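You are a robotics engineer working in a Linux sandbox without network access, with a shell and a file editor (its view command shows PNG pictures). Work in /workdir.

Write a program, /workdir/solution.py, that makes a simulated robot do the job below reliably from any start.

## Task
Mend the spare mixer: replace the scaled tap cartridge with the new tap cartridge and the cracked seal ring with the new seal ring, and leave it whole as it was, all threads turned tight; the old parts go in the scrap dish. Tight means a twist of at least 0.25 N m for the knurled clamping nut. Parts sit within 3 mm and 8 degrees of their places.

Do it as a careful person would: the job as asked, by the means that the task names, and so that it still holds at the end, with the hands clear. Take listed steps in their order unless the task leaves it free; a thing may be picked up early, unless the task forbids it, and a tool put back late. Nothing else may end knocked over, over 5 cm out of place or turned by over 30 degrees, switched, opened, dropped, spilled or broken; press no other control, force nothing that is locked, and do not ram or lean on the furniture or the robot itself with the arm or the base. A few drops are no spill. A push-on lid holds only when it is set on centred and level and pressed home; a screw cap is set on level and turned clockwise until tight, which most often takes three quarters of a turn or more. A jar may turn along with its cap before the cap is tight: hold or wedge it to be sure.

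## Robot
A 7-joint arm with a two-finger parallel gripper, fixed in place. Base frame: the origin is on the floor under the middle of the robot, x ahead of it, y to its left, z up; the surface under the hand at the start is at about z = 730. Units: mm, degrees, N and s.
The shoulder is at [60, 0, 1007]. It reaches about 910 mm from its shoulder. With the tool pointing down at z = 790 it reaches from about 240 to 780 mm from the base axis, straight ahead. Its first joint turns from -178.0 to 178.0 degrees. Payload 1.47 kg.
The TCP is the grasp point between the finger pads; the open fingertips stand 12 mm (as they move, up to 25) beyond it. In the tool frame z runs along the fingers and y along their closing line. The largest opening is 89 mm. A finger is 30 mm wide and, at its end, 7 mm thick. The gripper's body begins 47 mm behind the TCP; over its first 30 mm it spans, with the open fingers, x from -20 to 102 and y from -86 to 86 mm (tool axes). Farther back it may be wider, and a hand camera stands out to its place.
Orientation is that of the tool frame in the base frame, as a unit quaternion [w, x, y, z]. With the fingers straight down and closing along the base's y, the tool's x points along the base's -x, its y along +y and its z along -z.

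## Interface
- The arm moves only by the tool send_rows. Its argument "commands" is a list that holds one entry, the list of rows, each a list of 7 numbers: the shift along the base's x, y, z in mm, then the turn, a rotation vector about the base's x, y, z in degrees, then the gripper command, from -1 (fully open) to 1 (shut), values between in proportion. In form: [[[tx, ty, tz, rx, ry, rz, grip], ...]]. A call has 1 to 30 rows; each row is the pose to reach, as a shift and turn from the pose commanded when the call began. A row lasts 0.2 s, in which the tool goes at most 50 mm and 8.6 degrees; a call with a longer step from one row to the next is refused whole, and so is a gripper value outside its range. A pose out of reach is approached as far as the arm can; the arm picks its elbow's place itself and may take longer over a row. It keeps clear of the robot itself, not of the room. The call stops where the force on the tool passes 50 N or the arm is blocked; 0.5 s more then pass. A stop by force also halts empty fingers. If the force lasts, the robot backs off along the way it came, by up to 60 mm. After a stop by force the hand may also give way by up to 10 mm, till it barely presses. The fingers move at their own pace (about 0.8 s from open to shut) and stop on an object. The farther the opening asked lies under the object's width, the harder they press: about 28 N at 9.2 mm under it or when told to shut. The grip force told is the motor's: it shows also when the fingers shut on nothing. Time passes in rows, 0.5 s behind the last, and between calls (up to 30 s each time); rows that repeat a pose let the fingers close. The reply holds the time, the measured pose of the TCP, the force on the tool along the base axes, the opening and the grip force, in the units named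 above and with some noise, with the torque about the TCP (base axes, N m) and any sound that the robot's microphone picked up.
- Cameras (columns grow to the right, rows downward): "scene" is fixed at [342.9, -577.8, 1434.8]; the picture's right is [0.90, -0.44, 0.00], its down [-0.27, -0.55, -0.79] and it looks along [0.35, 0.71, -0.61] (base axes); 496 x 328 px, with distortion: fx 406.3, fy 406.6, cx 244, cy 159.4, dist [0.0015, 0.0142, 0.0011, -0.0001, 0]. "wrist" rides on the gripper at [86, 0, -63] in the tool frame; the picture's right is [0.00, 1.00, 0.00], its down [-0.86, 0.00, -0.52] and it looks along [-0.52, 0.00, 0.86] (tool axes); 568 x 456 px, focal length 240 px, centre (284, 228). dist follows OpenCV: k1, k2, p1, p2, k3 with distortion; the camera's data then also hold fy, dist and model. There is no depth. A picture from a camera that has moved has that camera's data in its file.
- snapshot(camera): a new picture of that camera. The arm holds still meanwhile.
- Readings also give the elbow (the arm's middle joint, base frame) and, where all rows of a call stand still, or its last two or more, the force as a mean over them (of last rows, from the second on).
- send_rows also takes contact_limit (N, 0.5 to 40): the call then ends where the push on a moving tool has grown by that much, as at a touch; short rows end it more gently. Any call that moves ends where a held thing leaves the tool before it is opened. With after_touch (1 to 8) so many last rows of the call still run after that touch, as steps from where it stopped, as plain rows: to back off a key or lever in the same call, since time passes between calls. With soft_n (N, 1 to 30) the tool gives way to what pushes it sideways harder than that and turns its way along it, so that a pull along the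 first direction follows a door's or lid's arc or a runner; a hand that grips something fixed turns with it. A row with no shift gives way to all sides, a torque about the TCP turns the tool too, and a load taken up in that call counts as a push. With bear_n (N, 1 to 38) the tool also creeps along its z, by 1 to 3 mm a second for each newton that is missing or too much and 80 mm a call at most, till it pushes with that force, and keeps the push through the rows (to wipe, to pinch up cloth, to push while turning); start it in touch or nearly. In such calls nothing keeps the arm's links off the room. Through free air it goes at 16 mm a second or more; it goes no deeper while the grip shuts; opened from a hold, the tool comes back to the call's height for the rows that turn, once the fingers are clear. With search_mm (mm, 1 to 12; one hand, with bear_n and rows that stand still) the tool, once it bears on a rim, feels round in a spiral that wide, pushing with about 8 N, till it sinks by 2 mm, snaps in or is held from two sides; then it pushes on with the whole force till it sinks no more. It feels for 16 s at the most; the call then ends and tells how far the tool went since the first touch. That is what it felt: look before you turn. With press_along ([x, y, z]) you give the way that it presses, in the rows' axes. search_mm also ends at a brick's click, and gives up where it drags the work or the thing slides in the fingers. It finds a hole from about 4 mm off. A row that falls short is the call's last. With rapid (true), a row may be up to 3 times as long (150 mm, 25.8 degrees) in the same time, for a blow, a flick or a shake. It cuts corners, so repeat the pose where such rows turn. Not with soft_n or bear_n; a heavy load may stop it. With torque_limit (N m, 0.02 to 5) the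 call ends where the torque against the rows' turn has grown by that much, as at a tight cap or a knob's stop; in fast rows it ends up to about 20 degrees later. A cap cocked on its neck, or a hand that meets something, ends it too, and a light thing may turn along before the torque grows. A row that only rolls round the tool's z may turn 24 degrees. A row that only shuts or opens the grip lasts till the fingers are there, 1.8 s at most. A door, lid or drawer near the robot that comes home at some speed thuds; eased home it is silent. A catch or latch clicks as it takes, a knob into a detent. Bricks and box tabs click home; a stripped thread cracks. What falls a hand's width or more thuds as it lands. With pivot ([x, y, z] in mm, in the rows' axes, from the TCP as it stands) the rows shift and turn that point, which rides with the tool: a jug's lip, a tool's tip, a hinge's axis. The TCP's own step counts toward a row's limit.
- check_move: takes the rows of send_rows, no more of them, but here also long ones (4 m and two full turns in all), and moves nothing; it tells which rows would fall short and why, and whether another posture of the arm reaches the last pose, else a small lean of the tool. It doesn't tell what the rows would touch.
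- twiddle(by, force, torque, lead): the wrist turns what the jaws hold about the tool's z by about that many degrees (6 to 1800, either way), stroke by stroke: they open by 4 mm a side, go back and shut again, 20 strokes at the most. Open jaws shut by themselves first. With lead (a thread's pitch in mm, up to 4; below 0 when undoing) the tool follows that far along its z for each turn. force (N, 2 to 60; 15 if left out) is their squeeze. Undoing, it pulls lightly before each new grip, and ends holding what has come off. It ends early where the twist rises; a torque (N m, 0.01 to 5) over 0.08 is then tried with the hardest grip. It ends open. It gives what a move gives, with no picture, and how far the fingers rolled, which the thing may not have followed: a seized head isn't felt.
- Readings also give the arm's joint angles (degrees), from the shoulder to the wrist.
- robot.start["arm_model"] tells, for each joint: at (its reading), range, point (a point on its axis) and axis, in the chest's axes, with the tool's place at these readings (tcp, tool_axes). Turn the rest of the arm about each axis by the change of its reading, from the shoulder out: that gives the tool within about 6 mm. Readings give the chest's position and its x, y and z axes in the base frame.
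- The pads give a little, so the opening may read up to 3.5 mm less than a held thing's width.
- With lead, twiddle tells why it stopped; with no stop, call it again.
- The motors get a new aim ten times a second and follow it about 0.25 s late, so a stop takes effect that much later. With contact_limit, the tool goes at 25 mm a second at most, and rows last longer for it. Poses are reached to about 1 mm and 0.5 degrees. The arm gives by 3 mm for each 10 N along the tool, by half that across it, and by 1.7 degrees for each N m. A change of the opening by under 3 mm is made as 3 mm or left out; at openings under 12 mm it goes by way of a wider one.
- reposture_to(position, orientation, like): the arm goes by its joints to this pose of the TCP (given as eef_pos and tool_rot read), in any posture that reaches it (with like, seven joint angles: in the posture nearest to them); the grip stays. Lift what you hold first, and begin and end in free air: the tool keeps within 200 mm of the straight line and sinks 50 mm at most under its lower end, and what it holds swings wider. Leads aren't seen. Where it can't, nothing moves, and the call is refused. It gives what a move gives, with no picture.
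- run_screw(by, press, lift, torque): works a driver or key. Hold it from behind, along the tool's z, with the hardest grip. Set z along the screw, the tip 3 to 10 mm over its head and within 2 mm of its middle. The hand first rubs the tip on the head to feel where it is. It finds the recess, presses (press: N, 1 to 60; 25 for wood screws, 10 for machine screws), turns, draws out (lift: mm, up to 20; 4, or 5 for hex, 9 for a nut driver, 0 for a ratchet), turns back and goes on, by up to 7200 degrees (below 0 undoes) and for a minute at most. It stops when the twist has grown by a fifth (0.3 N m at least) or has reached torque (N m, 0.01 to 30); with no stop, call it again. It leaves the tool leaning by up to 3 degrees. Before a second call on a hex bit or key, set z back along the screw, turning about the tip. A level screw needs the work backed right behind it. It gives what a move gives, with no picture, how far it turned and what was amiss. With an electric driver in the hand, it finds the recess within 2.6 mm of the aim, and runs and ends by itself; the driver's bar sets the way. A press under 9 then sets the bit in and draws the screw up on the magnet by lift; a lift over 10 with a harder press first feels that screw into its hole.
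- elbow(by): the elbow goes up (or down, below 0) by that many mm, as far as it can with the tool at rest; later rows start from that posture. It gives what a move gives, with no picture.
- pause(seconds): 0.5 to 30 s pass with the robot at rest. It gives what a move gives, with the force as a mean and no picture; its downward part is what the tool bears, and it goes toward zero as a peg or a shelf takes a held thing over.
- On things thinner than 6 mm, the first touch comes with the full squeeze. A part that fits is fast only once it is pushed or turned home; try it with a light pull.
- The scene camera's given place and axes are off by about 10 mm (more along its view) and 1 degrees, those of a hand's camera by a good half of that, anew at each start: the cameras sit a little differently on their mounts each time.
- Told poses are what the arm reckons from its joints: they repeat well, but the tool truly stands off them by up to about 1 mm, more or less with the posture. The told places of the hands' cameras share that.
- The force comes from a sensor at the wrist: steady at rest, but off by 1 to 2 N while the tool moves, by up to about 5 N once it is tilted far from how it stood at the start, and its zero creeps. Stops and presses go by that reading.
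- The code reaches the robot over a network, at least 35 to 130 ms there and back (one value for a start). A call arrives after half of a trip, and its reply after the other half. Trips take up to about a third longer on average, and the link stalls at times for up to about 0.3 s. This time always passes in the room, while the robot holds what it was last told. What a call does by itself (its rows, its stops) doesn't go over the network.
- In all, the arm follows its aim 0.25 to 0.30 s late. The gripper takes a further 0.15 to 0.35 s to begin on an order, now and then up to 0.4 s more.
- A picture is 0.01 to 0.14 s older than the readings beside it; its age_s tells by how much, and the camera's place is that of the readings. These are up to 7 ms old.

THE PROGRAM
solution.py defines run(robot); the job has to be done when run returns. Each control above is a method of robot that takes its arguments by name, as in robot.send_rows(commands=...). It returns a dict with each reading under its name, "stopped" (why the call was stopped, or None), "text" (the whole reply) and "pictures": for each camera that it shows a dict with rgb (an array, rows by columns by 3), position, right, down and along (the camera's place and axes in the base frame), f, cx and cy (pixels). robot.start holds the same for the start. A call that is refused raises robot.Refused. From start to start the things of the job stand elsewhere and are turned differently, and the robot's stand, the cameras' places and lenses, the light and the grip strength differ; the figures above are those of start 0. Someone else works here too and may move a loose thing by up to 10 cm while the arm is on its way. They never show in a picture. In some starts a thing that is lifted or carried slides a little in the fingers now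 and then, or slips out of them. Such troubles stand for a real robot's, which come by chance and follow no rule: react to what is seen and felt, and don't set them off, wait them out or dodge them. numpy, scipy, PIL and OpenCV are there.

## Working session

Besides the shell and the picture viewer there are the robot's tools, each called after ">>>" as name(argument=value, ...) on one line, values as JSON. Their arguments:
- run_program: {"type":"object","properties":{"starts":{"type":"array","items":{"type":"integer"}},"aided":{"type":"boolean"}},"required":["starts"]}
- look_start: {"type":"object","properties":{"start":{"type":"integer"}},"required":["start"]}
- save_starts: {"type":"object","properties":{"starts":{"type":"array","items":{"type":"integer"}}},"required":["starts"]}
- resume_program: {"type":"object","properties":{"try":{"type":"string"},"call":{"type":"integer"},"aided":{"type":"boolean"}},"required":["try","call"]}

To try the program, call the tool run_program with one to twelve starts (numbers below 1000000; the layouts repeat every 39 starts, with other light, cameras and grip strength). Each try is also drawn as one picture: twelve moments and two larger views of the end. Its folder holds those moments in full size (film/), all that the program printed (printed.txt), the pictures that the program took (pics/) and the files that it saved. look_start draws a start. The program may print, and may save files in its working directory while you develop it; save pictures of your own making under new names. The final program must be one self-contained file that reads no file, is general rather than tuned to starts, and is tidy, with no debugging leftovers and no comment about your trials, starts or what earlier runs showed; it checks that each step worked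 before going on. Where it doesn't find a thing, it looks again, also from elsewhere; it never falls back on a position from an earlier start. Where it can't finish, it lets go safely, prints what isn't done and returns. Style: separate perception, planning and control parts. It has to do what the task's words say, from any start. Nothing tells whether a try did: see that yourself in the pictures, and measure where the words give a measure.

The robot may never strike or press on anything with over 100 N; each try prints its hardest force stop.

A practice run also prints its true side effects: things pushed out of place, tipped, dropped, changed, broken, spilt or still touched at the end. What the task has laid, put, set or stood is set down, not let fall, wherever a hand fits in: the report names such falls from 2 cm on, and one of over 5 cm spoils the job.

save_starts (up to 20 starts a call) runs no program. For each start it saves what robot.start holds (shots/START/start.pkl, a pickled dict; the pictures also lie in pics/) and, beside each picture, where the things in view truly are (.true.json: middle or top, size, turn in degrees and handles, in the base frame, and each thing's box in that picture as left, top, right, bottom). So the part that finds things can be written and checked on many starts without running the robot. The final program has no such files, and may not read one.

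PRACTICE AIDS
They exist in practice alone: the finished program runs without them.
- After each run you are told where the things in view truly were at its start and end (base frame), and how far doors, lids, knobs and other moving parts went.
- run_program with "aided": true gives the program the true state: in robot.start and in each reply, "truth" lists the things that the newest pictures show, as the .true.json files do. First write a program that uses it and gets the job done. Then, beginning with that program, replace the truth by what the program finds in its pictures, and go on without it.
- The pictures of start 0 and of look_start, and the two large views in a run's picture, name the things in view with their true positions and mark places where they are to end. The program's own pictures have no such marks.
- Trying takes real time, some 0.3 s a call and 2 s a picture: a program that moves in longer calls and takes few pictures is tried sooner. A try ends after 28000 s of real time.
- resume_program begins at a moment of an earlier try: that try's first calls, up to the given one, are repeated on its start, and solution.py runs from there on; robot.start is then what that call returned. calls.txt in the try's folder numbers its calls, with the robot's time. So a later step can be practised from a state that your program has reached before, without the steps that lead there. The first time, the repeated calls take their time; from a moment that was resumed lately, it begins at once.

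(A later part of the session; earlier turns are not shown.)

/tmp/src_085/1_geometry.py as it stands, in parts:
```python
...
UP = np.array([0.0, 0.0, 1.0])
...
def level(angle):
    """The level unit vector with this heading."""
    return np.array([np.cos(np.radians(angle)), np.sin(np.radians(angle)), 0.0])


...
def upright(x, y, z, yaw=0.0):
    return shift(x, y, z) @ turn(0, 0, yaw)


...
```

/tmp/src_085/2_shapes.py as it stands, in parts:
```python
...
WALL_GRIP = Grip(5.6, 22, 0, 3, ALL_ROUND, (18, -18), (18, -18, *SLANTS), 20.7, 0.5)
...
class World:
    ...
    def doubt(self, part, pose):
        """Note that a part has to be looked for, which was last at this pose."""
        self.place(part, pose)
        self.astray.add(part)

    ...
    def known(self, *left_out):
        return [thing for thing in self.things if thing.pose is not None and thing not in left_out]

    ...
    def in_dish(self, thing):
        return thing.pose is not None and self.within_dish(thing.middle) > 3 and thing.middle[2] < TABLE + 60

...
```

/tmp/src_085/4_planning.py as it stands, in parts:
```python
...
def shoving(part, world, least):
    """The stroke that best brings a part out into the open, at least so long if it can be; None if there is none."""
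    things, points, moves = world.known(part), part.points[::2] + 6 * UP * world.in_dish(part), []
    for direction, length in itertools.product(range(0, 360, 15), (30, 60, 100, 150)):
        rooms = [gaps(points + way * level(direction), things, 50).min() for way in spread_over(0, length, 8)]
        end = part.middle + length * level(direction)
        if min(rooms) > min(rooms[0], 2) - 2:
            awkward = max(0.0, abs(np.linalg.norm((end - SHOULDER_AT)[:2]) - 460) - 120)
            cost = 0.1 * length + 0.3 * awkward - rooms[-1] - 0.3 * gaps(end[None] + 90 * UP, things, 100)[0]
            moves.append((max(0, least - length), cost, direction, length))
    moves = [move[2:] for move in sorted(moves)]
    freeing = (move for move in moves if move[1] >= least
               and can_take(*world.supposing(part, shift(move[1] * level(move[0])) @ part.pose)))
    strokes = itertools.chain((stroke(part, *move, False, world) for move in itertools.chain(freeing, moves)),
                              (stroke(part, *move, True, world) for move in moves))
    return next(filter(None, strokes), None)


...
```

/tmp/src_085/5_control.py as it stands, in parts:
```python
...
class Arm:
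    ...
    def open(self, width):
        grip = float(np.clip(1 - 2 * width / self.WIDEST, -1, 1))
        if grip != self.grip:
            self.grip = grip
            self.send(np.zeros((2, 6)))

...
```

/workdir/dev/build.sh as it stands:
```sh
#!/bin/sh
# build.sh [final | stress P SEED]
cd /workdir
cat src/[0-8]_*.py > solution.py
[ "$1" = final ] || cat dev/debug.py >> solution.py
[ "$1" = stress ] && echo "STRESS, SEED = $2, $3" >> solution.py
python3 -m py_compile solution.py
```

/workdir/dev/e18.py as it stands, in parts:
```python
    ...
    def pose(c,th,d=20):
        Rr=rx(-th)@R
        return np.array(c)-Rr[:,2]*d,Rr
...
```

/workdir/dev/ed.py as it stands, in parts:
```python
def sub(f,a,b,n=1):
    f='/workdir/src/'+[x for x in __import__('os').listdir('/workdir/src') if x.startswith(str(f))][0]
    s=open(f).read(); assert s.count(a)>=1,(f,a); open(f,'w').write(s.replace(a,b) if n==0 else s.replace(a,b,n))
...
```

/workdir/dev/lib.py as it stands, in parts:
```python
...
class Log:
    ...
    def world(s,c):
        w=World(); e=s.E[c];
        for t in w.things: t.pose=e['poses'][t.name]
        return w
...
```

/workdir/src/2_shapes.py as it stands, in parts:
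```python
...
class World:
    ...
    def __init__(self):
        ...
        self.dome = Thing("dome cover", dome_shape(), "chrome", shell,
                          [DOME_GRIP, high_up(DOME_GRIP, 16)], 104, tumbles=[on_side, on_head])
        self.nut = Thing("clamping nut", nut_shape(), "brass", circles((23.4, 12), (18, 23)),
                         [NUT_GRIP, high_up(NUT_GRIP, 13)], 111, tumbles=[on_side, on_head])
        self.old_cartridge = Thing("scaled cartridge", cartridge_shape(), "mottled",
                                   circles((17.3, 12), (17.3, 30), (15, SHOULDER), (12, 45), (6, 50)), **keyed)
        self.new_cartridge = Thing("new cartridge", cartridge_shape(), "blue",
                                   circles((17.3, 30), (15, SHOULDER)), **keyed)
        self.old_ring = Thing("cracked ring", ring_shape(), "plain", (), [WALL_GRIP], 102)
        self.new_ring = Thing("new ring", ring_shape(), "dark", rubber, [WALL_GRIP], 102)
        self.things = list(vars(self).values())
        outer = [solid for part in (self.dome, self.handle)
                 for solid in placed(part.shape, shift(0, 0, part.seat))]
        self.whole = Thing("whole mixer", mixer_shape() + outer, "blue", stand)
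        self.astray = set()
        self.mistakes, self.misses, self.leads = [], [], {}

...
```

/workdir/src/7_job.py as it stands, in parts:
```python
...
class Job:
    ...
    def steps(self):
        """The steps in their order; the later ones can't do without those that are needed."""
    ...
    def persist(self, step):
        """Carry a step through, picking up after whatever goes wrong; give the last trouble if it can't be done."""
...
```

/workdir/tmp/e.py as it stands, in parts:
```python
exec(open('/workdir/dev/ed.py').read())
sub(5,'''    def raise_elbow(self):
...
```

>>> run_program(starts=[192,193,194,195,196,197,198,199,200,201,202,203], aided=false)

```text
start 192: the program ran to its end; ended at 884 s after 360 calls; force stops 0; side effects: none; picture: runs/092_start192/film.png
truly, at the start (base frame, mm): new tap cartridge middle [442.0, 133.0, 764.0], turned 80.0 degrees; new seal ring middle [463.0, -16.0, 734.0], turned -46.0 degrees; dome cover middle [615.0, 8.0, 854.0], turned -90.0 degrees; tap handle middle [615.0, -31.0, 889.0], turned -90.0 degrees; scrap dish top [705.0, -292.0, 734.0], turned -93.0 degrees
truly, at the end (base frame, mm): dome cover middle [615.0, 8.0, 854.0], turned 148.0 degrees; tap handle middle [614.0, -31.0, 889.0], turned -91.0 degrees; scaled tap cartridge middle [706.0, -291.0, 768.0], turned 117.0 degrees; cracked seal ring middle [706.0, -291.0, 738.0], turned 116.0 degrees; scrap dish top [705.0, -292.0, 734.0], turned -93.0 degrees; tap leaflet middle [784.0, 28.0, 863.0], turned -97.0 degrees; scrap dish middle [705.0, -292.0, 744.0], turned -93.0 degrees
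Setback while trying to take the handle off: the part slipped out of the fingers.
Setback while trying to fit the new ring: the part slipped out of the fingers.
Setback while trying to fit the new ring: the part slipped out of the fingers.
Setback while trying to fit the new ring: the part slipped out of the fingers.
Setback while trying to press the dome cover on: the part slipped out of the fingers.
The mixer is mended.

start 193: the program ran to its end; ended at 725 s after 281 calls; force stops 0; side effects: none; picture: runs/092_start193/film.png
truly, at the start (base frame, mm): new tap cartridge middle [426.0, 39.0, 764.0], turned 84.0 degrees; new seal ring middle [755.0, 250.0, 734.0], turned 49.0 degrees; dome cover middle [665.0, 58.0, 854.0], turned -90.0 degrees; tap handle middle [665.0, 19.0, 889.0], turned -90.0 degrees; scrap dish top [547.0, -201.0, 734.0], turned -129.0 degrees; scrap dish middle [547.0, -201.0, 744.0], turned -129.0 degrees
truly, at the end (base frame, mm): dome cover middle [665.0, 58.0, 854.0], turned -89.0 degrees; tap handle middle [665.0, 19.0, 889.0], turned -90.0 degrees; scaled tap cartridge middle [554.0, -190.0, 768.0], turned -98.0 degrees; cracked seal ring middle [555.0, -190.0, 738.0], turned -99.0 degrees; scrap dish top [547.0, -201.0, 734.0], turned -129.0 degrees; tap leaflet middle [886.0, -58.0, 863.0], turned -95.0 degrees; scrap dish middle [547.0, -201.0, 744.0], turned -129.0 degrees
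The mixer is mended.

start 194: the program ran to its end; ended at 695 s after 278 calls; force stops 0; side effects: none; picture: runs/092_start194/film.png
truly, at the start (base frame, mm): new tap cartridge middle [619.0, 362.0, 764.0], turned 44.0 degrees; dome cover middle [665.0, 108.0, 854.0], turned -90.0 degrees; tap handle middle [665.0, 69.0, 889.0], turned -90.0 degrees; scrap dish top [561.0, -76.0, 734.0], turned -96.0 degrees; scrap dish middle [561.0, -76.0, 744.0], turned -96.0 degrees
truly, at the end (base frame, mm): dome cover middle [665.0, 108.0, 854.0], turned -88.0 degrees; tap handle middle [665.0, 69.0, 889.0], turned -90.0 degrees; scaled tap cartridge middle [559.0, -91.0, 768.0], turned -157.0 degrees; cracked seal ring middle [560.0, -91.0, 738.0], turned -155.0 degrees; scrap dish top [561.0, -76.0, 734.0], turned -96.0 degrees; tap leaflet middle [924.0, 78.0, 863.0], turned -90.0 degrees; scrap dish middle [561.0, -76.0, 744.0], turned -96.0 degrees
The mixer is mended.

start 195: the program ran to its end; ended at 706 s after 283 calls; force stops 0; side effects: none; picture: runs/092_start195/film.png
truly, at the start (base frame, mm): new tap cartridge middle [674.0, 258.0, 764.0], turned 98.0 degrees; new seal ring middle [471.0, 36.0, 734.0], turned 53.0 degrees; dome cover middle [665.0, 58.0, 854.0], turned -90.0 degrees; tap handle middle [665.0, 19.0, 889.0], turned -90.0 degrees; scrap dish top [706.0, -168.0, 734.0], turned -92.0 degrees
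truly, at the end (base frame, mm): dome cover middle [665.0, 58.0, 854.0], turned -91.0 degrees; tap handle middle [665.0, 19.0, 889.0], turned -90.0 degrees; scaled tap cartridge middle [704.0, -183.0, 768.0], turned -31.0 degrees; cracked seal ring middle [705.0, -185.0, 738.0], turned -31.0 degrees; tap leaflet middle [921.0, 2.0, 863.0], turned -87.0 degrees; scrap dish middle [706.0, -168.0, 744.0], turned -92.0 degrees
The mixer is mended.

start 196: the program ran to its end; ended at 760 s after 307 calls; force stops 0; side effects: none; picture: runs/092_start196/film.png
truly, at the start (base frame, mm): new tap cartridge middle [714.0, 239.0, 764.0], turned -175.0 degrees; new seal ring middle [506.0, 96.0, 734.0], turned 70.0 degrees; dome cover middle [615.0, 8.0, 854.0], turned -90.0 degrees; tap handle middle [615.0, -31.0, 889.0], turned -90.0 degrees; scrap dish top [632.0, -182.0, 734.0], turned -67.0 degrees
truly, at the end (base frame, mm): dome cover middle [615.0, 8.0, 854.0], turned -89.0 degrees; tap handle middle [615.0, -31.0, 889.0], turned -90.0 degrees; scaled tap cartridge middle [638.0, -195.0, 768.0], turned -106.0 degrees; cracked seal ring middle [638.0, -194.0, 738.0], turned -83.0 degrees; scrap dish top [632.0, -182.0, 734.0], turned -67.0 degrees; scrap dish middle [632.0, -182.0, 744.0], turned -67.0 degrees; tap leaflet middle [862.0, -129.0, 863.0], turned -88.0 degrees
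The mixer is mended.

start 197: the program ran to its end; ended at 713 s after 292 calls; force stops 0; side effects: none; picture: runs/092_start197/film.png
truly, at the start (base frame, mm): new tap cartridge middle [726.0, 219.0, 764.0], turned -176.0 degrees; new seal ring middle [470.0, 222.0, 734.0], turned -30.0 degrees; dome cover middle [615.0, 58.0, 854.0], turned -90.0 degrees; tap handle middle [615.0, 19.0, 889.0], turned -90.0 degrees; scrap dish top [630.0, -181.0, 734.0], turned -123.0 degrees
truly, at the end (base frame, mm): dome cover middle [615.0, 58.0, 854.0], turned -87.0 degrees; tap handle middle [615.0, 19.0, 889.0], turned -90.0 degrees; scaled tap cartridge middle [623.0, -191.0, 768.0], turned 177.0 degrees; cracked seal ring middle [623.0, -191.0, 738.0], turned 175.0 degrees; scrap dish top [630.0, -181.0, 734.0], turned -123.0 degrees; tap leaflet middle [874.0, 28.0, 863.0], turned -90.0 degrees; scrap dish middle [630.0, -181.0, 744.0], turned -123.0 degrees
Setback while trying to fit the new ring: the fingers did not get hold of the new ring.
The mixer is mended.

start 198: the program ran to its end; ended at 1714 s after 708 calls; force stops 0; side effects: none; picture: runs/092_start198/film.png
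truly, at the start (base frame, mm): new tap cartridge middle [673.0, -97.0, 764.0], turned 35.0 degrees; new seal ring middle [739.0, 206.0, 734.0], turned 57.0 degrees; dome cover middle [615.0, 8.0, 854.0], turned -90.0 degrees; tap handle middle [615.0, -31.0, 889.0], turned -90.0 degrees; scrap dish top [521.0, -218.0, 734.0], turned -65.0 degrees
truly, at the end (base frame, mm): new tap cartridge middle [614.0, 8.0, 856.0], turned -90.0 degrees; new seal ring middle [635.0, 149.0, 754.0], turned 105.0 degrees; knurled clamping nut middle [415.0, 133.0, 742.0], turned 156.0 degrees; dome cover middle [540.0, 158.0, 750.0], turned -60.0 degrees; tap handle middle [446.0, -25.0, 743.0], turned -120.0 degrees; scaled tap cartridge middle [529.0, -230.0, 768.0], turned 143.0 degrees; cracked seal ring middle [529.0, -230.0, 738.0], turned 145.0 degrees; scrap dish top [521.0, -218.0, 734.0], turned -65.0 degrees; tap leaflet middle [860.0, -64.0, 863.0], turned -86.0 degrees; scrap dish middle [521.0, -218.0, 744.0], turned -65.0 degrees
Setback while trying to fit the new ring: the part slipped out of the fingers.
Setback while trying to fit the new ring: the part slipped out of the fingers.
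Setback while trying to fit the new ring: the new ring is nowhere to be seen.
Setback while trying to fit the new ring: the new ring is nowhere to be seen.
Setback while trying to fit the new ring: the new ring is nowhere to be seen.
Setback while trying to fit the new ring: the new ring is nowhere to be seen.
Setback while trying to fit the new ring: the new ring is nowhere to be seen.
Not done: fit the new ring (the new ring is nowhere to be seen); square the new cartridge up; screw the clamping nut tight; press the dome cover on; press the handle on; see that the old parts are in the scrap dish; see that the mixer is whole

start 199: the program ran to its end; ended at 725 s after 282 calls; force stops 0; side effects: none; picture: runs/092_start199/film.png
truly, at the start (base frame, mm): new tap cartridge middle [520.0, 18.0, 764.0], turned 2.0 degrees; new seal ring middle [674.0, 190.0, 734.0], turned 96.0 degrees; dome cover middle [715.0, 57.0, 854.0], turned -90.0 degrees; tap handle middle [715.0, 18.0, 889.0], turned -90.0 degrees; scrap dish top [673.0, -129.0, 734.0], turned -66.0 degrees
truly, at the end (base frame, mm): dome cover middle [715.0, 57.0, 854.0], turned -90.0 degrees; tap handle middle [715.0, 18.0, 889.0], turned -90.0 degrees; scaled tap cartridge middle [681.0, -141.0, 768.0], turned 145.0 degrees; cracked seal ring middle [681.0, -142.0, 738.0], turned 143.0 degrees; scrap dish top [673.0, -129.0, 734.0], turned -66.0 degrees; tap leaflet middle [936.0, 102.0, 863.0], turned -95.0 degrees; scrap dish middle [673.0, -129.0, 744.0], turned -66.0 degrees
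The mixer is mended.

start 200: the program ran to its end; ended at 683 s after 276 calls; force stops 0; side effects: none; picture: runs/092_start200/film.png
truly, at the start (base frame, mm): new tap cartridge middle [742.0, 158.0, 764.0], turned -40.0 degrees; new seal ring middle [479.0, 154.0, 734.0], turned -160.0 degrees; dome cover middle [715.0, 58.0, 854.0], turned -90.0 degrees; tap handle middle [715.0, 19.0, 889.0], turned -90.0 degrees; scrap dish top [702.0, -299.0, 734.0], turned -83.0 degrees
truly, at the end (base frame, mm): dome cover middle [715.0, 58.0, 854.0], turned -88.0 degrees; tap handle middle [715.0, 19.0, 889.0], turned -89.0 degrees; scaled tap cartridge middle [704.0, -298.0, 768.0], turned 128.0 degrees; cracked seal ring middle [703.0, -299.0, 738.0], turned 127.0 degrees; scrap dish top [702.0, -299.0, 734.0], turned -83.0 degrees; tap leaflet middle [974.0, 9.0, 863.0], turned -89.0 degrees; scrap dish middle [702.0, -299.0, 744.0], turned -83.0 degrees
The mixer is mended.

start 201: the program ran to its end; ended at 775 s after 312 calls; force stops 0; side effects: none; picture: runs/092_start201/film.png
truly, at the start (base frame, mm): new tap cartridge middle [357.0, -355.0, 764.0], turned 110.0 degrees; new seal ring middle [433.0, -589.0, 734.0], turned 129.0 degrees; dome cover middle [440.0, -500.0, 854.0], turned -135.0 degrees; tap handle middle [412.0, -528.0, 889.0], turned -135.0 degrees; scrap dish top [251.0, -622.0, 734.0], turned -107.0 degrees
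truly, at the end (base frame, mm): dome cover middle [440.0, -500.0, 854.0], turned -133.0 degrees; tap handle middle [412.0, -528.0, 889.0], turned -135.0 degrees; scaled tap cartridge middle [239.0, -631.0, 768.0], turned 74.0 degrees; cracked seal ring middle [238.0, -632.0, 738.0], turned 74.0 degrees; scrap dish top [251.0, -622.0, 734.0], turned -107.0 degrees; tap leaflet middle [536.0, -709.0, 863.0], turned -135.0 degrees; scrap dish middle [251.0, -622.0, 744.0], turned -107.0 degrees
Setback while trying to fit the new cartridge: the part slipped out of the fingers.
The mixer is mended.

start 202: the program ran to its end; ended at 689 s after 267 calls; force stops 0; side effects: none; picture: runs/092_start202/film.png
truly, at the start (base frame, mm): new tap cartridge middle [516.0, 390.0, 764.0], turned -7.0 degrees; new seal ring middle [539.0, 132.0, 734.0], turned 90.0 degrees; dome cover middle [665.0, 108.0, 854.0], turned -90.0 degrees; tap handle middle [665.0, 69.0, 889.0], turned -90.0 degrees; scrap dish top [660.0, -136.0, 734.0], turned -62.0 degrees
truly, at the end (base frame, mm): dome cover middle [665.0, 108.0, 854.0], turned -83.0 degrees; tap handle middle [665.0, 69.0, 889.0], turned -90.0 degrees; scaled tap cartridge middle [668.0, -149.0, 768.0], turned 149.0 degrees; cracked seal ring middle [668.0, -149.0, 738.0], turned 144.0 degrees; scrap dish top [661.0, -136.0, 734.0], turned -62.0 degrees; tap leaflet middle [822.0, 196.0, 863.0], turned -90.0 degrees; scrap dish middle [661.0, -136.0, 744.0], turned -62.0 degrees
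The mixer is mended.

start 203: the program ran to its end; ended at 749 s after 302 calls; force stops 0; side effects: none; picture: runs/092_start203/film.png
truly, at the start (base frame, mm): new tap cartridge middle [746.0, 312.0, 764.0], turned -19.0 degrees; new seal ring middle [412.0, 171.0, 734.0], turned 35.0 degrees; dome cover middle [615.0, 108.0, 854.0], turned -90.0 degrees; tap handle middle [615.0, 69.0, 889.0], turned -90.0 degrees; scrap dish top [549.0, -189.0, 734.0], turned -65.0 degrees
truly, at the end (base frame, mm): dome cover middle [615.0, 108.0, 854.0], turned -91.0 degrees; tap handle middle [615.0, 69.0, 889.0], turned -90.0 degrees; scaled tap cartridge middle [544.0, -176.0, 768.0], turned -67.0 degrees; cracked seal ring middle [543.0, -175.0, 738.0], turned -69.0 degrees; scrap dish top [549.0, -189.0, 734.0], turned -65.0 degrees; tap leaflet middle [820.0, 4.0, 863.0], turned -101.0 degrees; scrap dish middle [549.0, -189.0, 744.0], turned -65.0 degrees
The mixer is mended.
```

View /workdir/runs/092_start198/film.png

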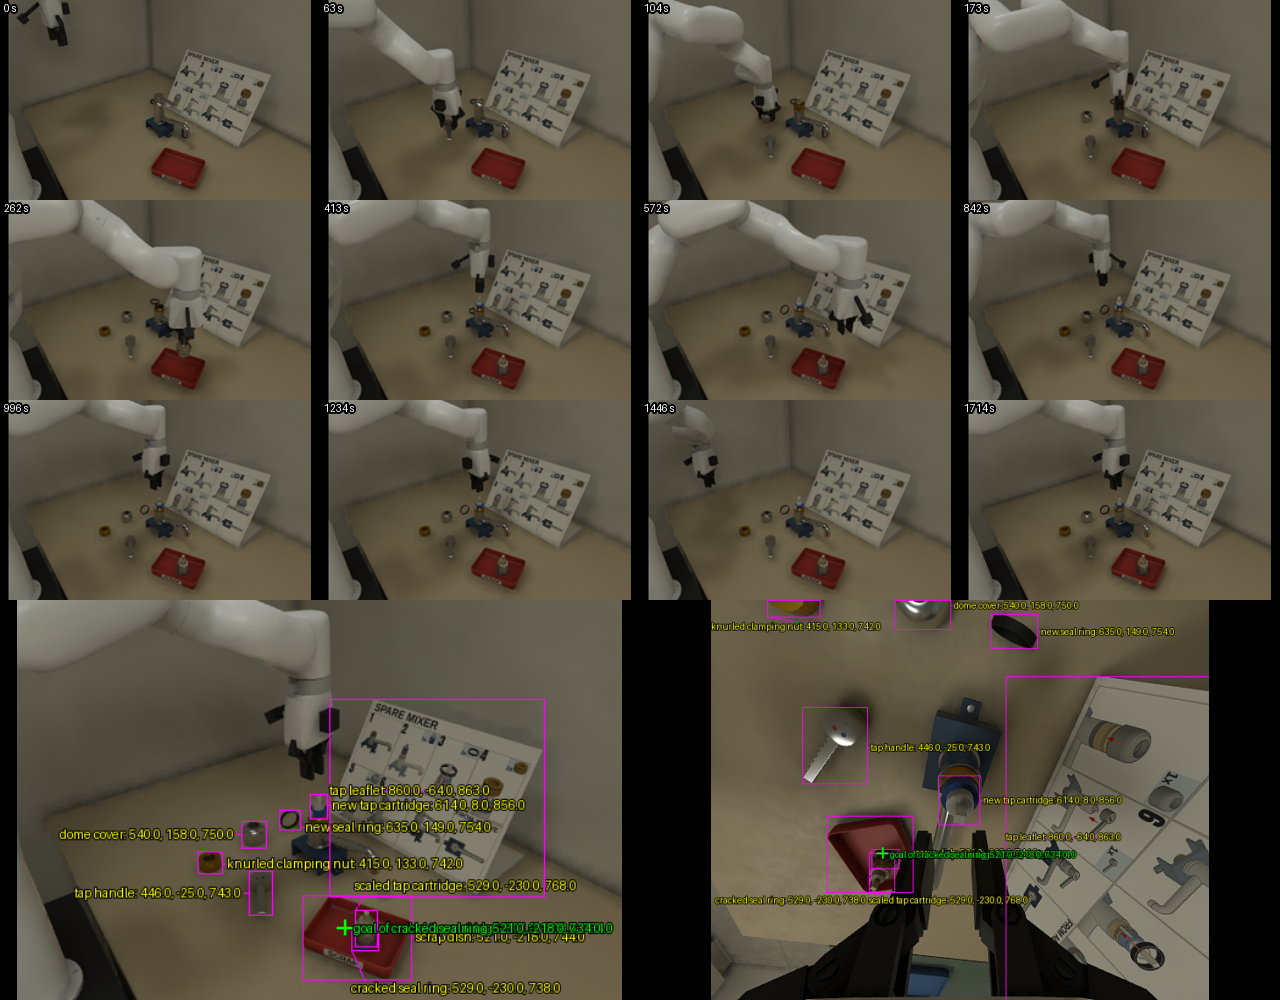

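```bash
cd /workdir; sed -n 130,230p runs/092_start198/calls.txt | awk '{printf "%s:%s:%s ", $1,$2,substr($4,1,4)}'; echo; sed -n 343,416p src/3_perception.py; sed -n 88,160p src/6_skills.py
```

```text
130:318.8:snap 131:324.9:send 132:325.0:snap 133:330.2:send 134:330.3:snap 135:332.8:send 136:334.9:send 137:335.1:snap 138:339.5:send 139:341.2:send 140:342.6:send 141:348.4:send 142:348.5:snap 143:355.4:send 144:356.3:send 145:358.4:send 146:361.9:send 147:363.8:send 148:370.6:send 149:372.5:send 150:372.6:snap 151:374.4:send 152:376.9:send 153:378.6:send 154:380.1:send 155:384.1:send 156:385.7:paus 157:387.2:send 158:389.9:send 159:391.2:elbo 160:393.1:send 161:393.2:snap 162:398.3:send 163:398.4:snap 164:404.4:send 165:404.5:snap 166:412.9:send 167:413.1:snap 168:419.6:send 169:419.9:snap 170:423.9:send 171:424.0:snap 172:428.0:send 173:428.1:snap 174:436.6:send 175:436.7:snap 176:440.7:send 177:440.9:snap 178:444.4:send 179:444.6:snap 180:449.1:send 181:449.2:snap 182:451.1:send 183:454.3:send 184:456.0:send 185:457.5:send 186:461.0:send 187:462.6:paus 188:464.9:send 189:467.8:send 190:469.8:send 191:469.9:snap 192:474.9:send 193:475.1:snap 194:480.7:send 195:480.9:snap 196:488.7:send 197:488.9:snap 198:495.5:send 199:495.6:snap 200:499.6:send 201:499.8:snap 202:503.8:send 203:505.0:send 204:505.2:snap 205:511.4:send 206:511.6:snap 207:516.5:send 208:516.6:snap 209:520.2:send 210:520.3:snap 211:524.3:send 212:524.5:snap 213:528.8:send 214:529.0:snap 215:530.7:send 216:530.8:snap 217:532.1:elbo 218:538.9:send 219:539.1:snap 220:542.4:send 221:543.7:send 222:543.8:snap 223:548.8:send 224:548.9:snap 225:553.6:send 226:553.7:snap 227:557.7:send 228:559.0:send 229:559.1:snap 230:563.1:send 
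    return [Sighting(pose, plainness(thing, pose, views, world))
            for pose, _ in fitted(thing, guesses, ON_TABLE, views, others)
            if thing is world.card or world.has_room(thing, pose)]


def patches(points, weights, size):
    """The middles of the heaviest clusters among points on the table."""
    cell = 5.0
    edges = np.arange(-1200, 1201, cell)
    counts = np.histogram2d(points[:, 0], points[:, 1], (edges, edges), weights=weights)[0]
    density = cv2.GaussianBlur(counts, (0, 0), 0.6 * size / cell)
    peaks = np.argwhere((density == cv2.dilate(density, np.ones((5, 5), np.uint8))) & (density > 0.001))
    peaks = peaks[np.argsort(-density[tuple(peaks.T)])][:8]
    return [np.r_[edges[peak] + cell / 2, TABLE] for peak in peaks]


def in_sight(thing, pose, views, others):
    """The largest share of a thing at this pose that a picture has in full sight."""
    points = apply(pose, thing.skin[::3])
    return max(np.mean(view.shows(points) & ~hidden_by([*view.hand, *others], points, view.eye)) for view in views)


def search_table(thing, views, world, near=None, anyhow=True):
    """The best sighting of a thing wherever the pictures show its colour.

    It most likely stands upright, and is near the given point.
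    """
    others, size = world.around(thing), min(thing.radius, 55)
    views = [view.without(others) for view in views]
    spots = np.vstack([view.spots(thing.colour, TABLE + min(thing.centre[2], 25), others) for view in views])
    spots = spots[world.within_area(spots) > 10]

    def is_off(points):
        return 0 * points[..., 0] if near is None else ramp(np.linalg.norm((points - near)[..., :2], axis=-1), 130, 300)
    places = [(*place[:2], TABLE if thing is world.dish else world.floor_at(place))
              for place in patches(spots, 1 - 0.9 * is_off(spots), size)]
    sightings = []
    for rest in (thing.standing, *(thing.tumbled if anyhow else ())):
        poses = [upright(*place, yaw) @ rest for place in places for yaw in thing.yaws(rest)]
        for pose, score in poses_on_table(thing, poses, size, views, world):
            odds = ramp(in_sight(thing, pose, views, others), 0.2, 0.6) * (1 - 0.35 * is_off(pose[:3, 3]))
            sightings.append(Sighting(pose, score * odds * (1.0 if rest is thing.standing else 0.9)))
    return best_of(sightings)


def sighting_near(thing, pose, views, world):
    """The best sighting of a thing that lies about like this."""
    guesses = [turned_about(pose, apply(pose, thing.centre), (0, 0, yaw)) for yaw in thing.yaws(pose) if abs(yaw) <= 40]
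    return best_of(poses_on_table(thing, guesses, 8, views, world))


def leans(tilts):
    """Level rotation vectors: none, and each of the tilts in all directions."""
    return [0 * UP] + [tilt * level(way) for tilt in tilts for way in range(0, 360, 30)]


def propped_sighting(part, place, views, world):
    """The best sighting of a part that is about at this place, but lies on another thing or leans on it."""
    things, others = world.known(part), world.around(part)
    if not part.grips or gaps(place[None], things, 100)[0] > part.radius + 15:
        return best_of([])
    views, aside, guesses = [view.without(others) for view in views], np.arange(-9, 9.1, 1.5), []
    for rest in (part.standing, *part.tumbled):
        centred = shift(-apply(rest, part.centre) * (1, 1, 0)) @ rest
        flat = [upright(*place[:2], TABLE, yaw) @ centred for yaw in part.yaws(rest)]
        guess = likeliest(part, flat, lattice(2 * aside, 2 * aside, (0, 4, 8, 12)), views, others, 2.0)[0]
        tilted = [turned_about(guess, apply(guess, part.centre), lean) for lean in leans((6, 12, 19, 26, 34))]
        grounded = [shift(0, 0, TABLE - apply(pose, part.skin)[:, 2].min()) @ pose for pose in tilted]
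        guesses += likeliest(part, grounded, lattice(aside, aside, range(0, 9, 2)), views, others)[:3]
    return best_of(Sighting(pose, plainness(part, pose, views, world))
                   for pose, _ in fitted(part, guesses, ANYHOW, views, others)
                   if world.has_room(part, pose) and gaps(apply(pose, part.skin), things, 6).min() < 6)


        facing = max((world.mixer.pose @ turn(0, 0, yaw) for yaw in (0, 180)),
                     key=lambda pose: likeness(world.whole, pose, views + close, [], blur=1.2)[0])
        world.assembled_at(camera.calibrate(world.whole.shape, facing, views + close))
        if likeness(world.whole, world.mixer.pose, close, [])[0] < LIKELY:
            world.mistakes.append((world.whole, guess))
            raise Trouble("the mixer does not look as it should")
        world.card.pose = search_card(views, world).pose
        return close

    def sighted(self, thing, views):
        """Update a loose thing's pose from the pictures, and tell whether they show it."""
        for seen in locate(thing, views, self.world):
            if seen.score >= PLAIN or thing.pose is not None and is_near(seen.pose, thing.pose, 15, 60):
                self.world.place(thing, seen.pose)
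                return True
            if self.confirmed(thing, seen):
                return True
        return False

    def confirmed(self, thing, seen):
        """Have a close look at a sighting, with an open mind as to how the thing lies; tell whether it convinces."""
        world, place = self.world, apply(seen.pose, thing.centre)
        with contextlib.suppress(NoWay):
            views = self.look_round(place, 130 + thing.radius, (-100, 0, 100))
            closer = best_of([search_table(thing, views, world, place), sighting_near(thing, seen.pose, views, world)])
            if closer.score < PLAIN:
                closer = best_of([closer, propped_sighting(thing, place, views, world)])
            if closer.score >= CONVINCING:
                world.place(thing, closer.pose)
                return True
            world.leads.setdefault(thing, []).append(closer)
        world.mistakes.append((thing, seen.pose))
        return False

    def find(self, thing, views=()):
        """Find a loose thing: in the pictures at hand, where it was last, and then all over the table.

        If no sighting convinces, the best one has to do.
        """
        world = self.world
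        if views and self.sighted(thing, views):
            return
        for place, distance, bearings in hunting_grounds(thing, world):
            with contextlib.suppress(NoWay):
                views = self.look_round(place, distance, bearings)
                if any(self.confirmed(thing, seen) for seen in locate(thing, views, world, HINT)):
                    return
        world.mistakes.clear()
        pose, score = best_of(world.leads.pop(thing, []))
        if score < LIKELY:
            raise Trouble(f"the {thing.name} is nowhere to be seen")
        world.place(thing, pose)

    def find_rib(self, cartridge):
        """Look at a standing cartridge's sides, one after the other, until its rib shows."""
        views, tried, others = [], [], self.world.around(cartridge)
        for _ in range(5):
            views.append(self.look_at(cartridge.points[::20], 170, tried[-1] if tried else None))
            before = cartridge.pose
            self.find(cartridge, views[-1:])
            if apart(before, cartridge.pose) > 8:
                views, tried = views[-1:], []
            self.sighted(cartridge, views)
            cartridge.pose, contrast = keyed_pose(cartridge, views, others)
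            sides = [cartridge.pose @ turn(0, 0, side) for side in SIDES]
            unseen = [heading(-pose[:3, 1]) for pose in sides if rib_contrast(pose, views, others) is None]
            unseen = [side for side in unseen if all(abs(wrap(side - bearing)) > 45 for bearing in tried)]
            if contrast > 0.55 or not unseen:
                return
            tried.append(unseen[0])

    def found_on_cartridge(self, ring, cartridge):
        """See how a ring sits round a standing cartridge, and tell whether it is there."""
```

```bash
cd /workdir; cp -r src /tmp/src_092; python - <<'E'
exec(open('dev/ed.py').read())
sub(2,'''"plain", (), [WALL_GRIP], 102)''','''"plain", (), [WALL_GRIP], 102, tumbles=[on_side])''')
sub(2,'''"dark", rubber, [WALL_GRIP], 102)''','''"dark", rubber, [WALL_GRIP], 102, tumbles=[on_side])''')
E
dev/build.sh; sed -n 276,296p src/6_skills.py; grep -n "def let_go" -A20 src/6_skills.py; grep -n "def lift_clear" -A14 src/6_skills.py
```

```text
    def shove(self, part):
        """Push a loose part that can't be taken as it lies, farther each time; tell whether there is a way."""
        arm, world, planned = self.arm, self.world, part.pose
        self.shoves[part] += 1
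        plan = shoving(part, world, 30 * self.shoves[part])
        if plan is None:
            return False
        arm.shut()
        self.go(low_lookout(plan[0], self.hand(), world.known()))
        self.find(part, [self.look()])
        if is_near(planned, part.pose, 6, 12):
            entry, start, end = (shift((part.pose - planned)[:3, 3]) @ tool for tool in plan)
            self.go(entry)
            if arm.feel(start, 8, 3.0):
                arm.feel(end, 8, 3.0)
            gone = shift((arm.tool - start)[:3, 3] * (1, 1, 0))
            arm.feel(shift(-6 * unit((end - start)[:3, 3])) @ gone @ entry, 10, 4.0)
            world.doubt(part, gone @ part.pose)
            self.go(low_lookout(arm.aim, self.hand(), world.known()))
            part.pose = None
            self.find(part, [self.look()])
330:    def let_go(self):
331-        """Give up the hold: set down whatever is still between the fingers, and get the hand clear."""
332-        arm, world, load, self.load = self.arm, self.world, self.load, {}
333-        arm.pause()
334-        for part, hold in load.items():
335-            world.doubt(part, arm.tool @ hold)
336-            part.pose = part.pose if world.on_mixer(part) else None
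337-        if arm.width > 2.5:
338-            with contextlib.suppress(Lost):
339-                arm.feel(shift(0, 0, TABLE - lowest(arm.aim, self.hand())) @ arm.aim, 3, 3.0)
340-        arm.open(self.grip.opening)
341-        arm.feel(pulled_in(arm.aim @ shift(0, 0, -40)), 10, 4.0)
342-
343-    # ----- putting -----
344-
345-    def tool_for(self, goal):
346-        """The tool pose that has the held part at the goal."""
347-        return goal @ inverse(next(iter(self.load.values())))
348-
349-    def choose_goal(self, goals):
350-        part, hold = next(iter(self.load.items()))
299:    def lift_clear(self):
300-        """Raise what is held out of whatever it stood in, and work it loose where it catches."""
301-        arm = self.arm
302-        clear = shift(0, 0, 12) @ arm.aim
303-        if self.world.off_axis(clear[:3, 3]) < 45:
304-            clear = over_stack(clear, self.load.items(), self.world)
305-        for _ in range(5):
306-            if arm.feel(clear, 8, 3.0) or not arm.stopped:
307-                self.check_grip()
308-                return
309-            arm.wriggle(10)
310-        raise Trouble("what the hand holds is stuck")
311-
312-    def check_hold(self, view):
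313-        """See whether the part has slid in the fingers; the handle also shows how far it has rolled."""
```

>>> run_program(starts=[198], aided=true)

```text
start 198: the program ran to its end; ended at 692 s after 274 calls; force stops 0; side effects: none; picture: runs/093_start198/film.png
truly, at the start (base frame, mm): new tap cartridge middle [673.0, -97.0, 764.0], turned 35.0 degrees; new seal ring middle [739.0, 206.0, 734.0], turned 57.0 degrees; dome cover middle [615.0, 8.0, 854.0], turned -90.0 degrees; tap handle middle [615.0, -31.0, 889.0], turned -90.0 degrees; scrap dish top [521.0, -218.0, 734.0], turned -65.0 degrees
truly, at the end (base frame, mm): dome cover middle [615.0, 8.0, 854.0], turned -83.0 degrees; tap handle middle [615.0, -31.0, 889.0], turned -91.0 degrees; scaled tap cartridge middle [530.0, -229.0, 768.0], turned 143.0 degrees; cracked seal ring middle [529.0, -229.0, 738.0], turned 144.0 degrees; scrap dish top [521.0, -218.0, 734.0], turned -65.0 degrees; tap leaflet middle [860.0, -64.0, 863.0], turned -86.0 degrees; scrap dish middle [521.0, -218.0, 744.0], turned -65.0 degrees
The mixer is mended.
```

```bash
cd /workdir; grep -E "fit_ring|fit_nut" runs/093_start198/trace.txt; cat > tmp/e4.py <<'E'
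CAP=200
def exp(job,f,arm,world):
    world.doubt(world.new_ring, upright(690,180,790)); world.new_ring.pose=None
    for s in job.steps()[7:8]:
        say('STEP',s.words, job.persist(s))
    T('ring')
E
python - <<'E'
exec(open('/workdir/dev/lib.py').read())
L=Log('093_start198')
for k in sorted(L.E):
    if 125<k<165: print(k,{n[:6]:np.round(p[:3,3]) for n,p in L.E[k]['poses'].items() if p is not None and n in ('handle','dome cover','clamping nut','new cartridge','new ring')})
E
```

```text
 150  fit_ring
 164  fit_ring
 178  fit_ring
 188  fit_nut
129 {'handle': array([465.,   8., 730.]), 'dome c': array([540., 158., 730.]), 'clampi': array([415., 133., 730.]), 'new ca': array([672., -96., 730.]), 'new ri': array([738., 206., 730.])}
131 {'handle': array([465.,   8., 730.]), 'dome c': array([540., 158., 730.]), 'clampi': array([415., 133., 730.]), 'new ca': array([672., -96., 730.]), 'new ri': array([738., 206., 730.])}
133 {'handle': array([465.,   8., 730.]), 'dome c': array([540., 158., 730.]), 'clampi': array([415., 133., 730.]), 'new ca': array([672., -96., 730.]), 'new ri': array([738., 206., 730.])}
135 {'handle': array([465.,   8., 730.]), 'dome c': array([540., 158., 730.]), 'clampi': array([415., 133., 730.]), 'new ca': array([673., -95., 730.]), 'new ri': array([738., 206., 730.])}
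138 {'handle': array([465.,   8., 730.]), 'dome c': array([540., 158., 730.]), 'clampi': array([415., 133., 730.]), 'new ca': array([672., -96., 730.]), 'new ri': array([738., 206., 730.])}
143 {'handle': array([465.,   8., 730.]), 'dome c': array([540., 158., 730.]), 'clampi': array([415., 133., 730.]), 'new ri': array([738., 206., 730.])}
154 {'handle': array([465.,   8., 730.]), 'dome c': array([540., 158., 730.]), 'clampi': array([415., 133., 730.]), 'new ca': array([615.,   8., 822.]), 'new ri': array([738., 206., 730.])}
160 {'handle': array([465.,   8., 730.]), 'dome c': array([540., 158., 730.]), 'clampi': array([415., 133., 730.]), 'new ca': array([615.,   8., 822.])}
```

```bash
cd /workdir; python dev/exp.py 093_start198 154 tmp/e4.py
```

```text
(no output)
```

>>> resume_program(try="092_start198", call=190, aided=true)

```text
start 198: the program ran to its end; ended at 619 s after 54 calls; force stops 0; side effects: none; picture: runs/094_start198/film.png
truly, at the start (base frame, mm): new tap cartridge middle [673.0, -97.0, 764.0], turned 35.0 degrees; new seal ring middle [739.0, 206.0, 734.0], turned 57.0 degrees; dome cover middle [615.0, 8.0, 854.0], turned -90.0 degrees; tap handle middle [615.0, -31.0, 889.0], turned -90.0 degrees; scrap dish top [521.0, -218.0, 734.0], turned -65.0 degrees
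truly, at the end (base frame, mm): new tap cartridge middle [614.0, 8.0, 856.0], turned -91.0 degrees; new seal ring middle [615.0, 8.0, 836.0], turned -36.0 degrees; knurled clamping nut middle [415.0, 133.0, 742.0], turned 156.0 degrees; dome cover middle [540.0, 158.0, 750.0], turned -60.0 degrees; tap handle middle [446.0, -25.0, 743.0], turned -120.0 degrees; scaled tap cartridge middle [529.0, -230.0, 768.0], turned 143.0 degrees; cracked seal ring middle [529.0, -230.0, 738.0], turned 145.0 degrees; scrap dish top [521.0, -218.0, 734.0], turned -65.0 degrees; tap leaflet middle [860.0, -64.0, 863.0], turned -86.0 degrees; scrap dish middle [521.0, -218.0, 744.0], turned -65.0 degrees
```

```bash
cd /workdir; cut -c1-210 runs/094_start198/trace.txt | head -60
```

```text
   1  fit_ring
   2       * elbow {'by': 200} [609.4   4.5 949.1] F [ 0.3 -0.1 -0.2] w 22.0 j -30 35 -66 out of reach, approached as far as the arm can: row 1
   4    locate new ring [4] 0.09/0.49 [642.1 150.  753.6] yaw 87 tilt 90 | err [ 0.1 -0.  -0.4] truth yaw 180 tilt 90 2.2s
  10     confirmed True 0.08/0.45/0.46 [642.4 150.3 753.6] yaw -90 tilt 90 | err [ 0.4  0.3 -0.4] truth yaw 180 tilt 90
  10   shift_aside new ring
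  10    take new ring
  10     transfer None 0.0s
  10    take new ring
  10     transfer None 0.0s
  10    shove new ring
  10     shoving (array([662.5, 116.5, 764.3]), array([-54. ,  93.5,   0. ]), 25) 0.8s
  13      locate new ring [13] 0.47 [642.  150.4 753.6] yaw 91 tilt 90 | err [ 0.   0.4 -0.4] truth yaw 180 tilt 90 0.3s
  20      locate new ring [20] 0.59/0.16 [644.5 179.5 734. ] yaw 1 tilt 0 | err [0.5 0.5 0. ] truth yaw -111 tilt 180 1.5s
  20   take new ring
  20    transfer w 5.6 lean 18 roll -0 0.3s
  23     locate new ring [23] 0.56 [644.3 179.2 734. ] yaw 1 tilt 0 | err [ 0.3  0.2 -0. ] truth yaw -111 tilt 180 0.1s
  23    grasp new ring
  26     held w 5.9 [651.4 159.7 758.8] lean 18 j7 8/-0
  27   set_on
  29    hold kept 0.38 [621.8   7.7 910. ] yaw -90 tilt 0 | err [-0.2 -0.3 -1. ] truth yaw -38 tilt 178
  29    lower_onto
  31     lowered True [ 0.8 -0.2 -0.7]
  33  fit_ring
  33   found_on_cartridge new ring new cartridge
  37    ring seated False [('new', array([618.,  10., 855.]), 150)]
  37    ring on new ring [35, 37] 0.39 dir 30 exp 0 z 28 [618.8  10.5 853.5] yaw 30 tilt 33 | err [ 0.8  0.5 -1.5] truth yaw -39 tilt 150
  37   lead_down new ring new cartridge
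  37    grasp new ring
  41     held w 47.5 [622.9  12.4 868.3] lean 17 j7 -13/-23
  44    lower_onto
  45       * send_rows {'contact_limit': 4.0} [611.5   6.2 860.1] F [ 2.  -0.1 -0.5] w 47.5 j -41 40 -28 stopped in row 16: touch
  46       * send_rows {'bear_n': 5, 'search_mm': 2.5, 'press_along': [0, 0, -1]} [612.2   6.6 851. ] F [ 0.7 -0.4  5.2] w 47.5 j -37 37 -25 the tool went since the first touch: [0.5, 0.4, -1.7]
  47       * send_rows {'contact_limit': 4.0} [611.9   6.6 850.9] F [1.  0.  0.6] w 47.5 j -37 37 -25 stopped in row 3: touch
  47     lowered True [1.5 0.7 0.4]
  49  fit_ring
  49   found_on_cartridge new ring new cartridge
  53    ring seated True [('new', array([615.,   8., 836.]), 180)]
  53  STEP fit the new ring None
  54    tcp [617.7  13.6 929.2] w 62.5 F [ 0.3 -0.1 -0.5] [('new', [615.0, 8.0, 836.0], -36.0, 180)]
  54  cpu 19 s, mem 182 MB
```

```bash
cd /workdir; python - <<'E'
exec(open('dev/ed.py').read())
sub(4,'''    """The stroke that best brings a part out into the open, at least so long if it can be; None if there is none."""
    things, points, moves = world.known(part), part.points[::2] + 6 * UP * world.in_dish(part), []
''','''    """The stroke that best brings a part out into the open, at least so long if it can be; None if there is none.

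    A ring on its edge is best pushed on its face, so that it tips over and does not roll away.
    """
    things, points, moves = world.known(part), part.points[::2] + 6 * UP * world.in_dish(part), []
    rolling = np.cross(UP, part.pose[:3, 2]) * (WALL_GRIP is part.grips[0])
''')
sub(4,'''            moves.append((max(0, least - length), cost, direction, length))''','''            moves.append((max(0, least - length), cost + 100 * abs(rolling @ level(direction)), direction, length))''')
E
sed -i 's/(WALL_GRIP is part.grips\[0\])/(part.grips[0] is WALL_GRIP)/' src/4_planning.py; grep -n "fitter.shove\|self.shove(" src/*.py; dev/build.sh stress 0.12 31
```

```text
src/7_job.py:164:        elif not any(map(fitter.shove, (part, *hindrances(part, world)))):
```

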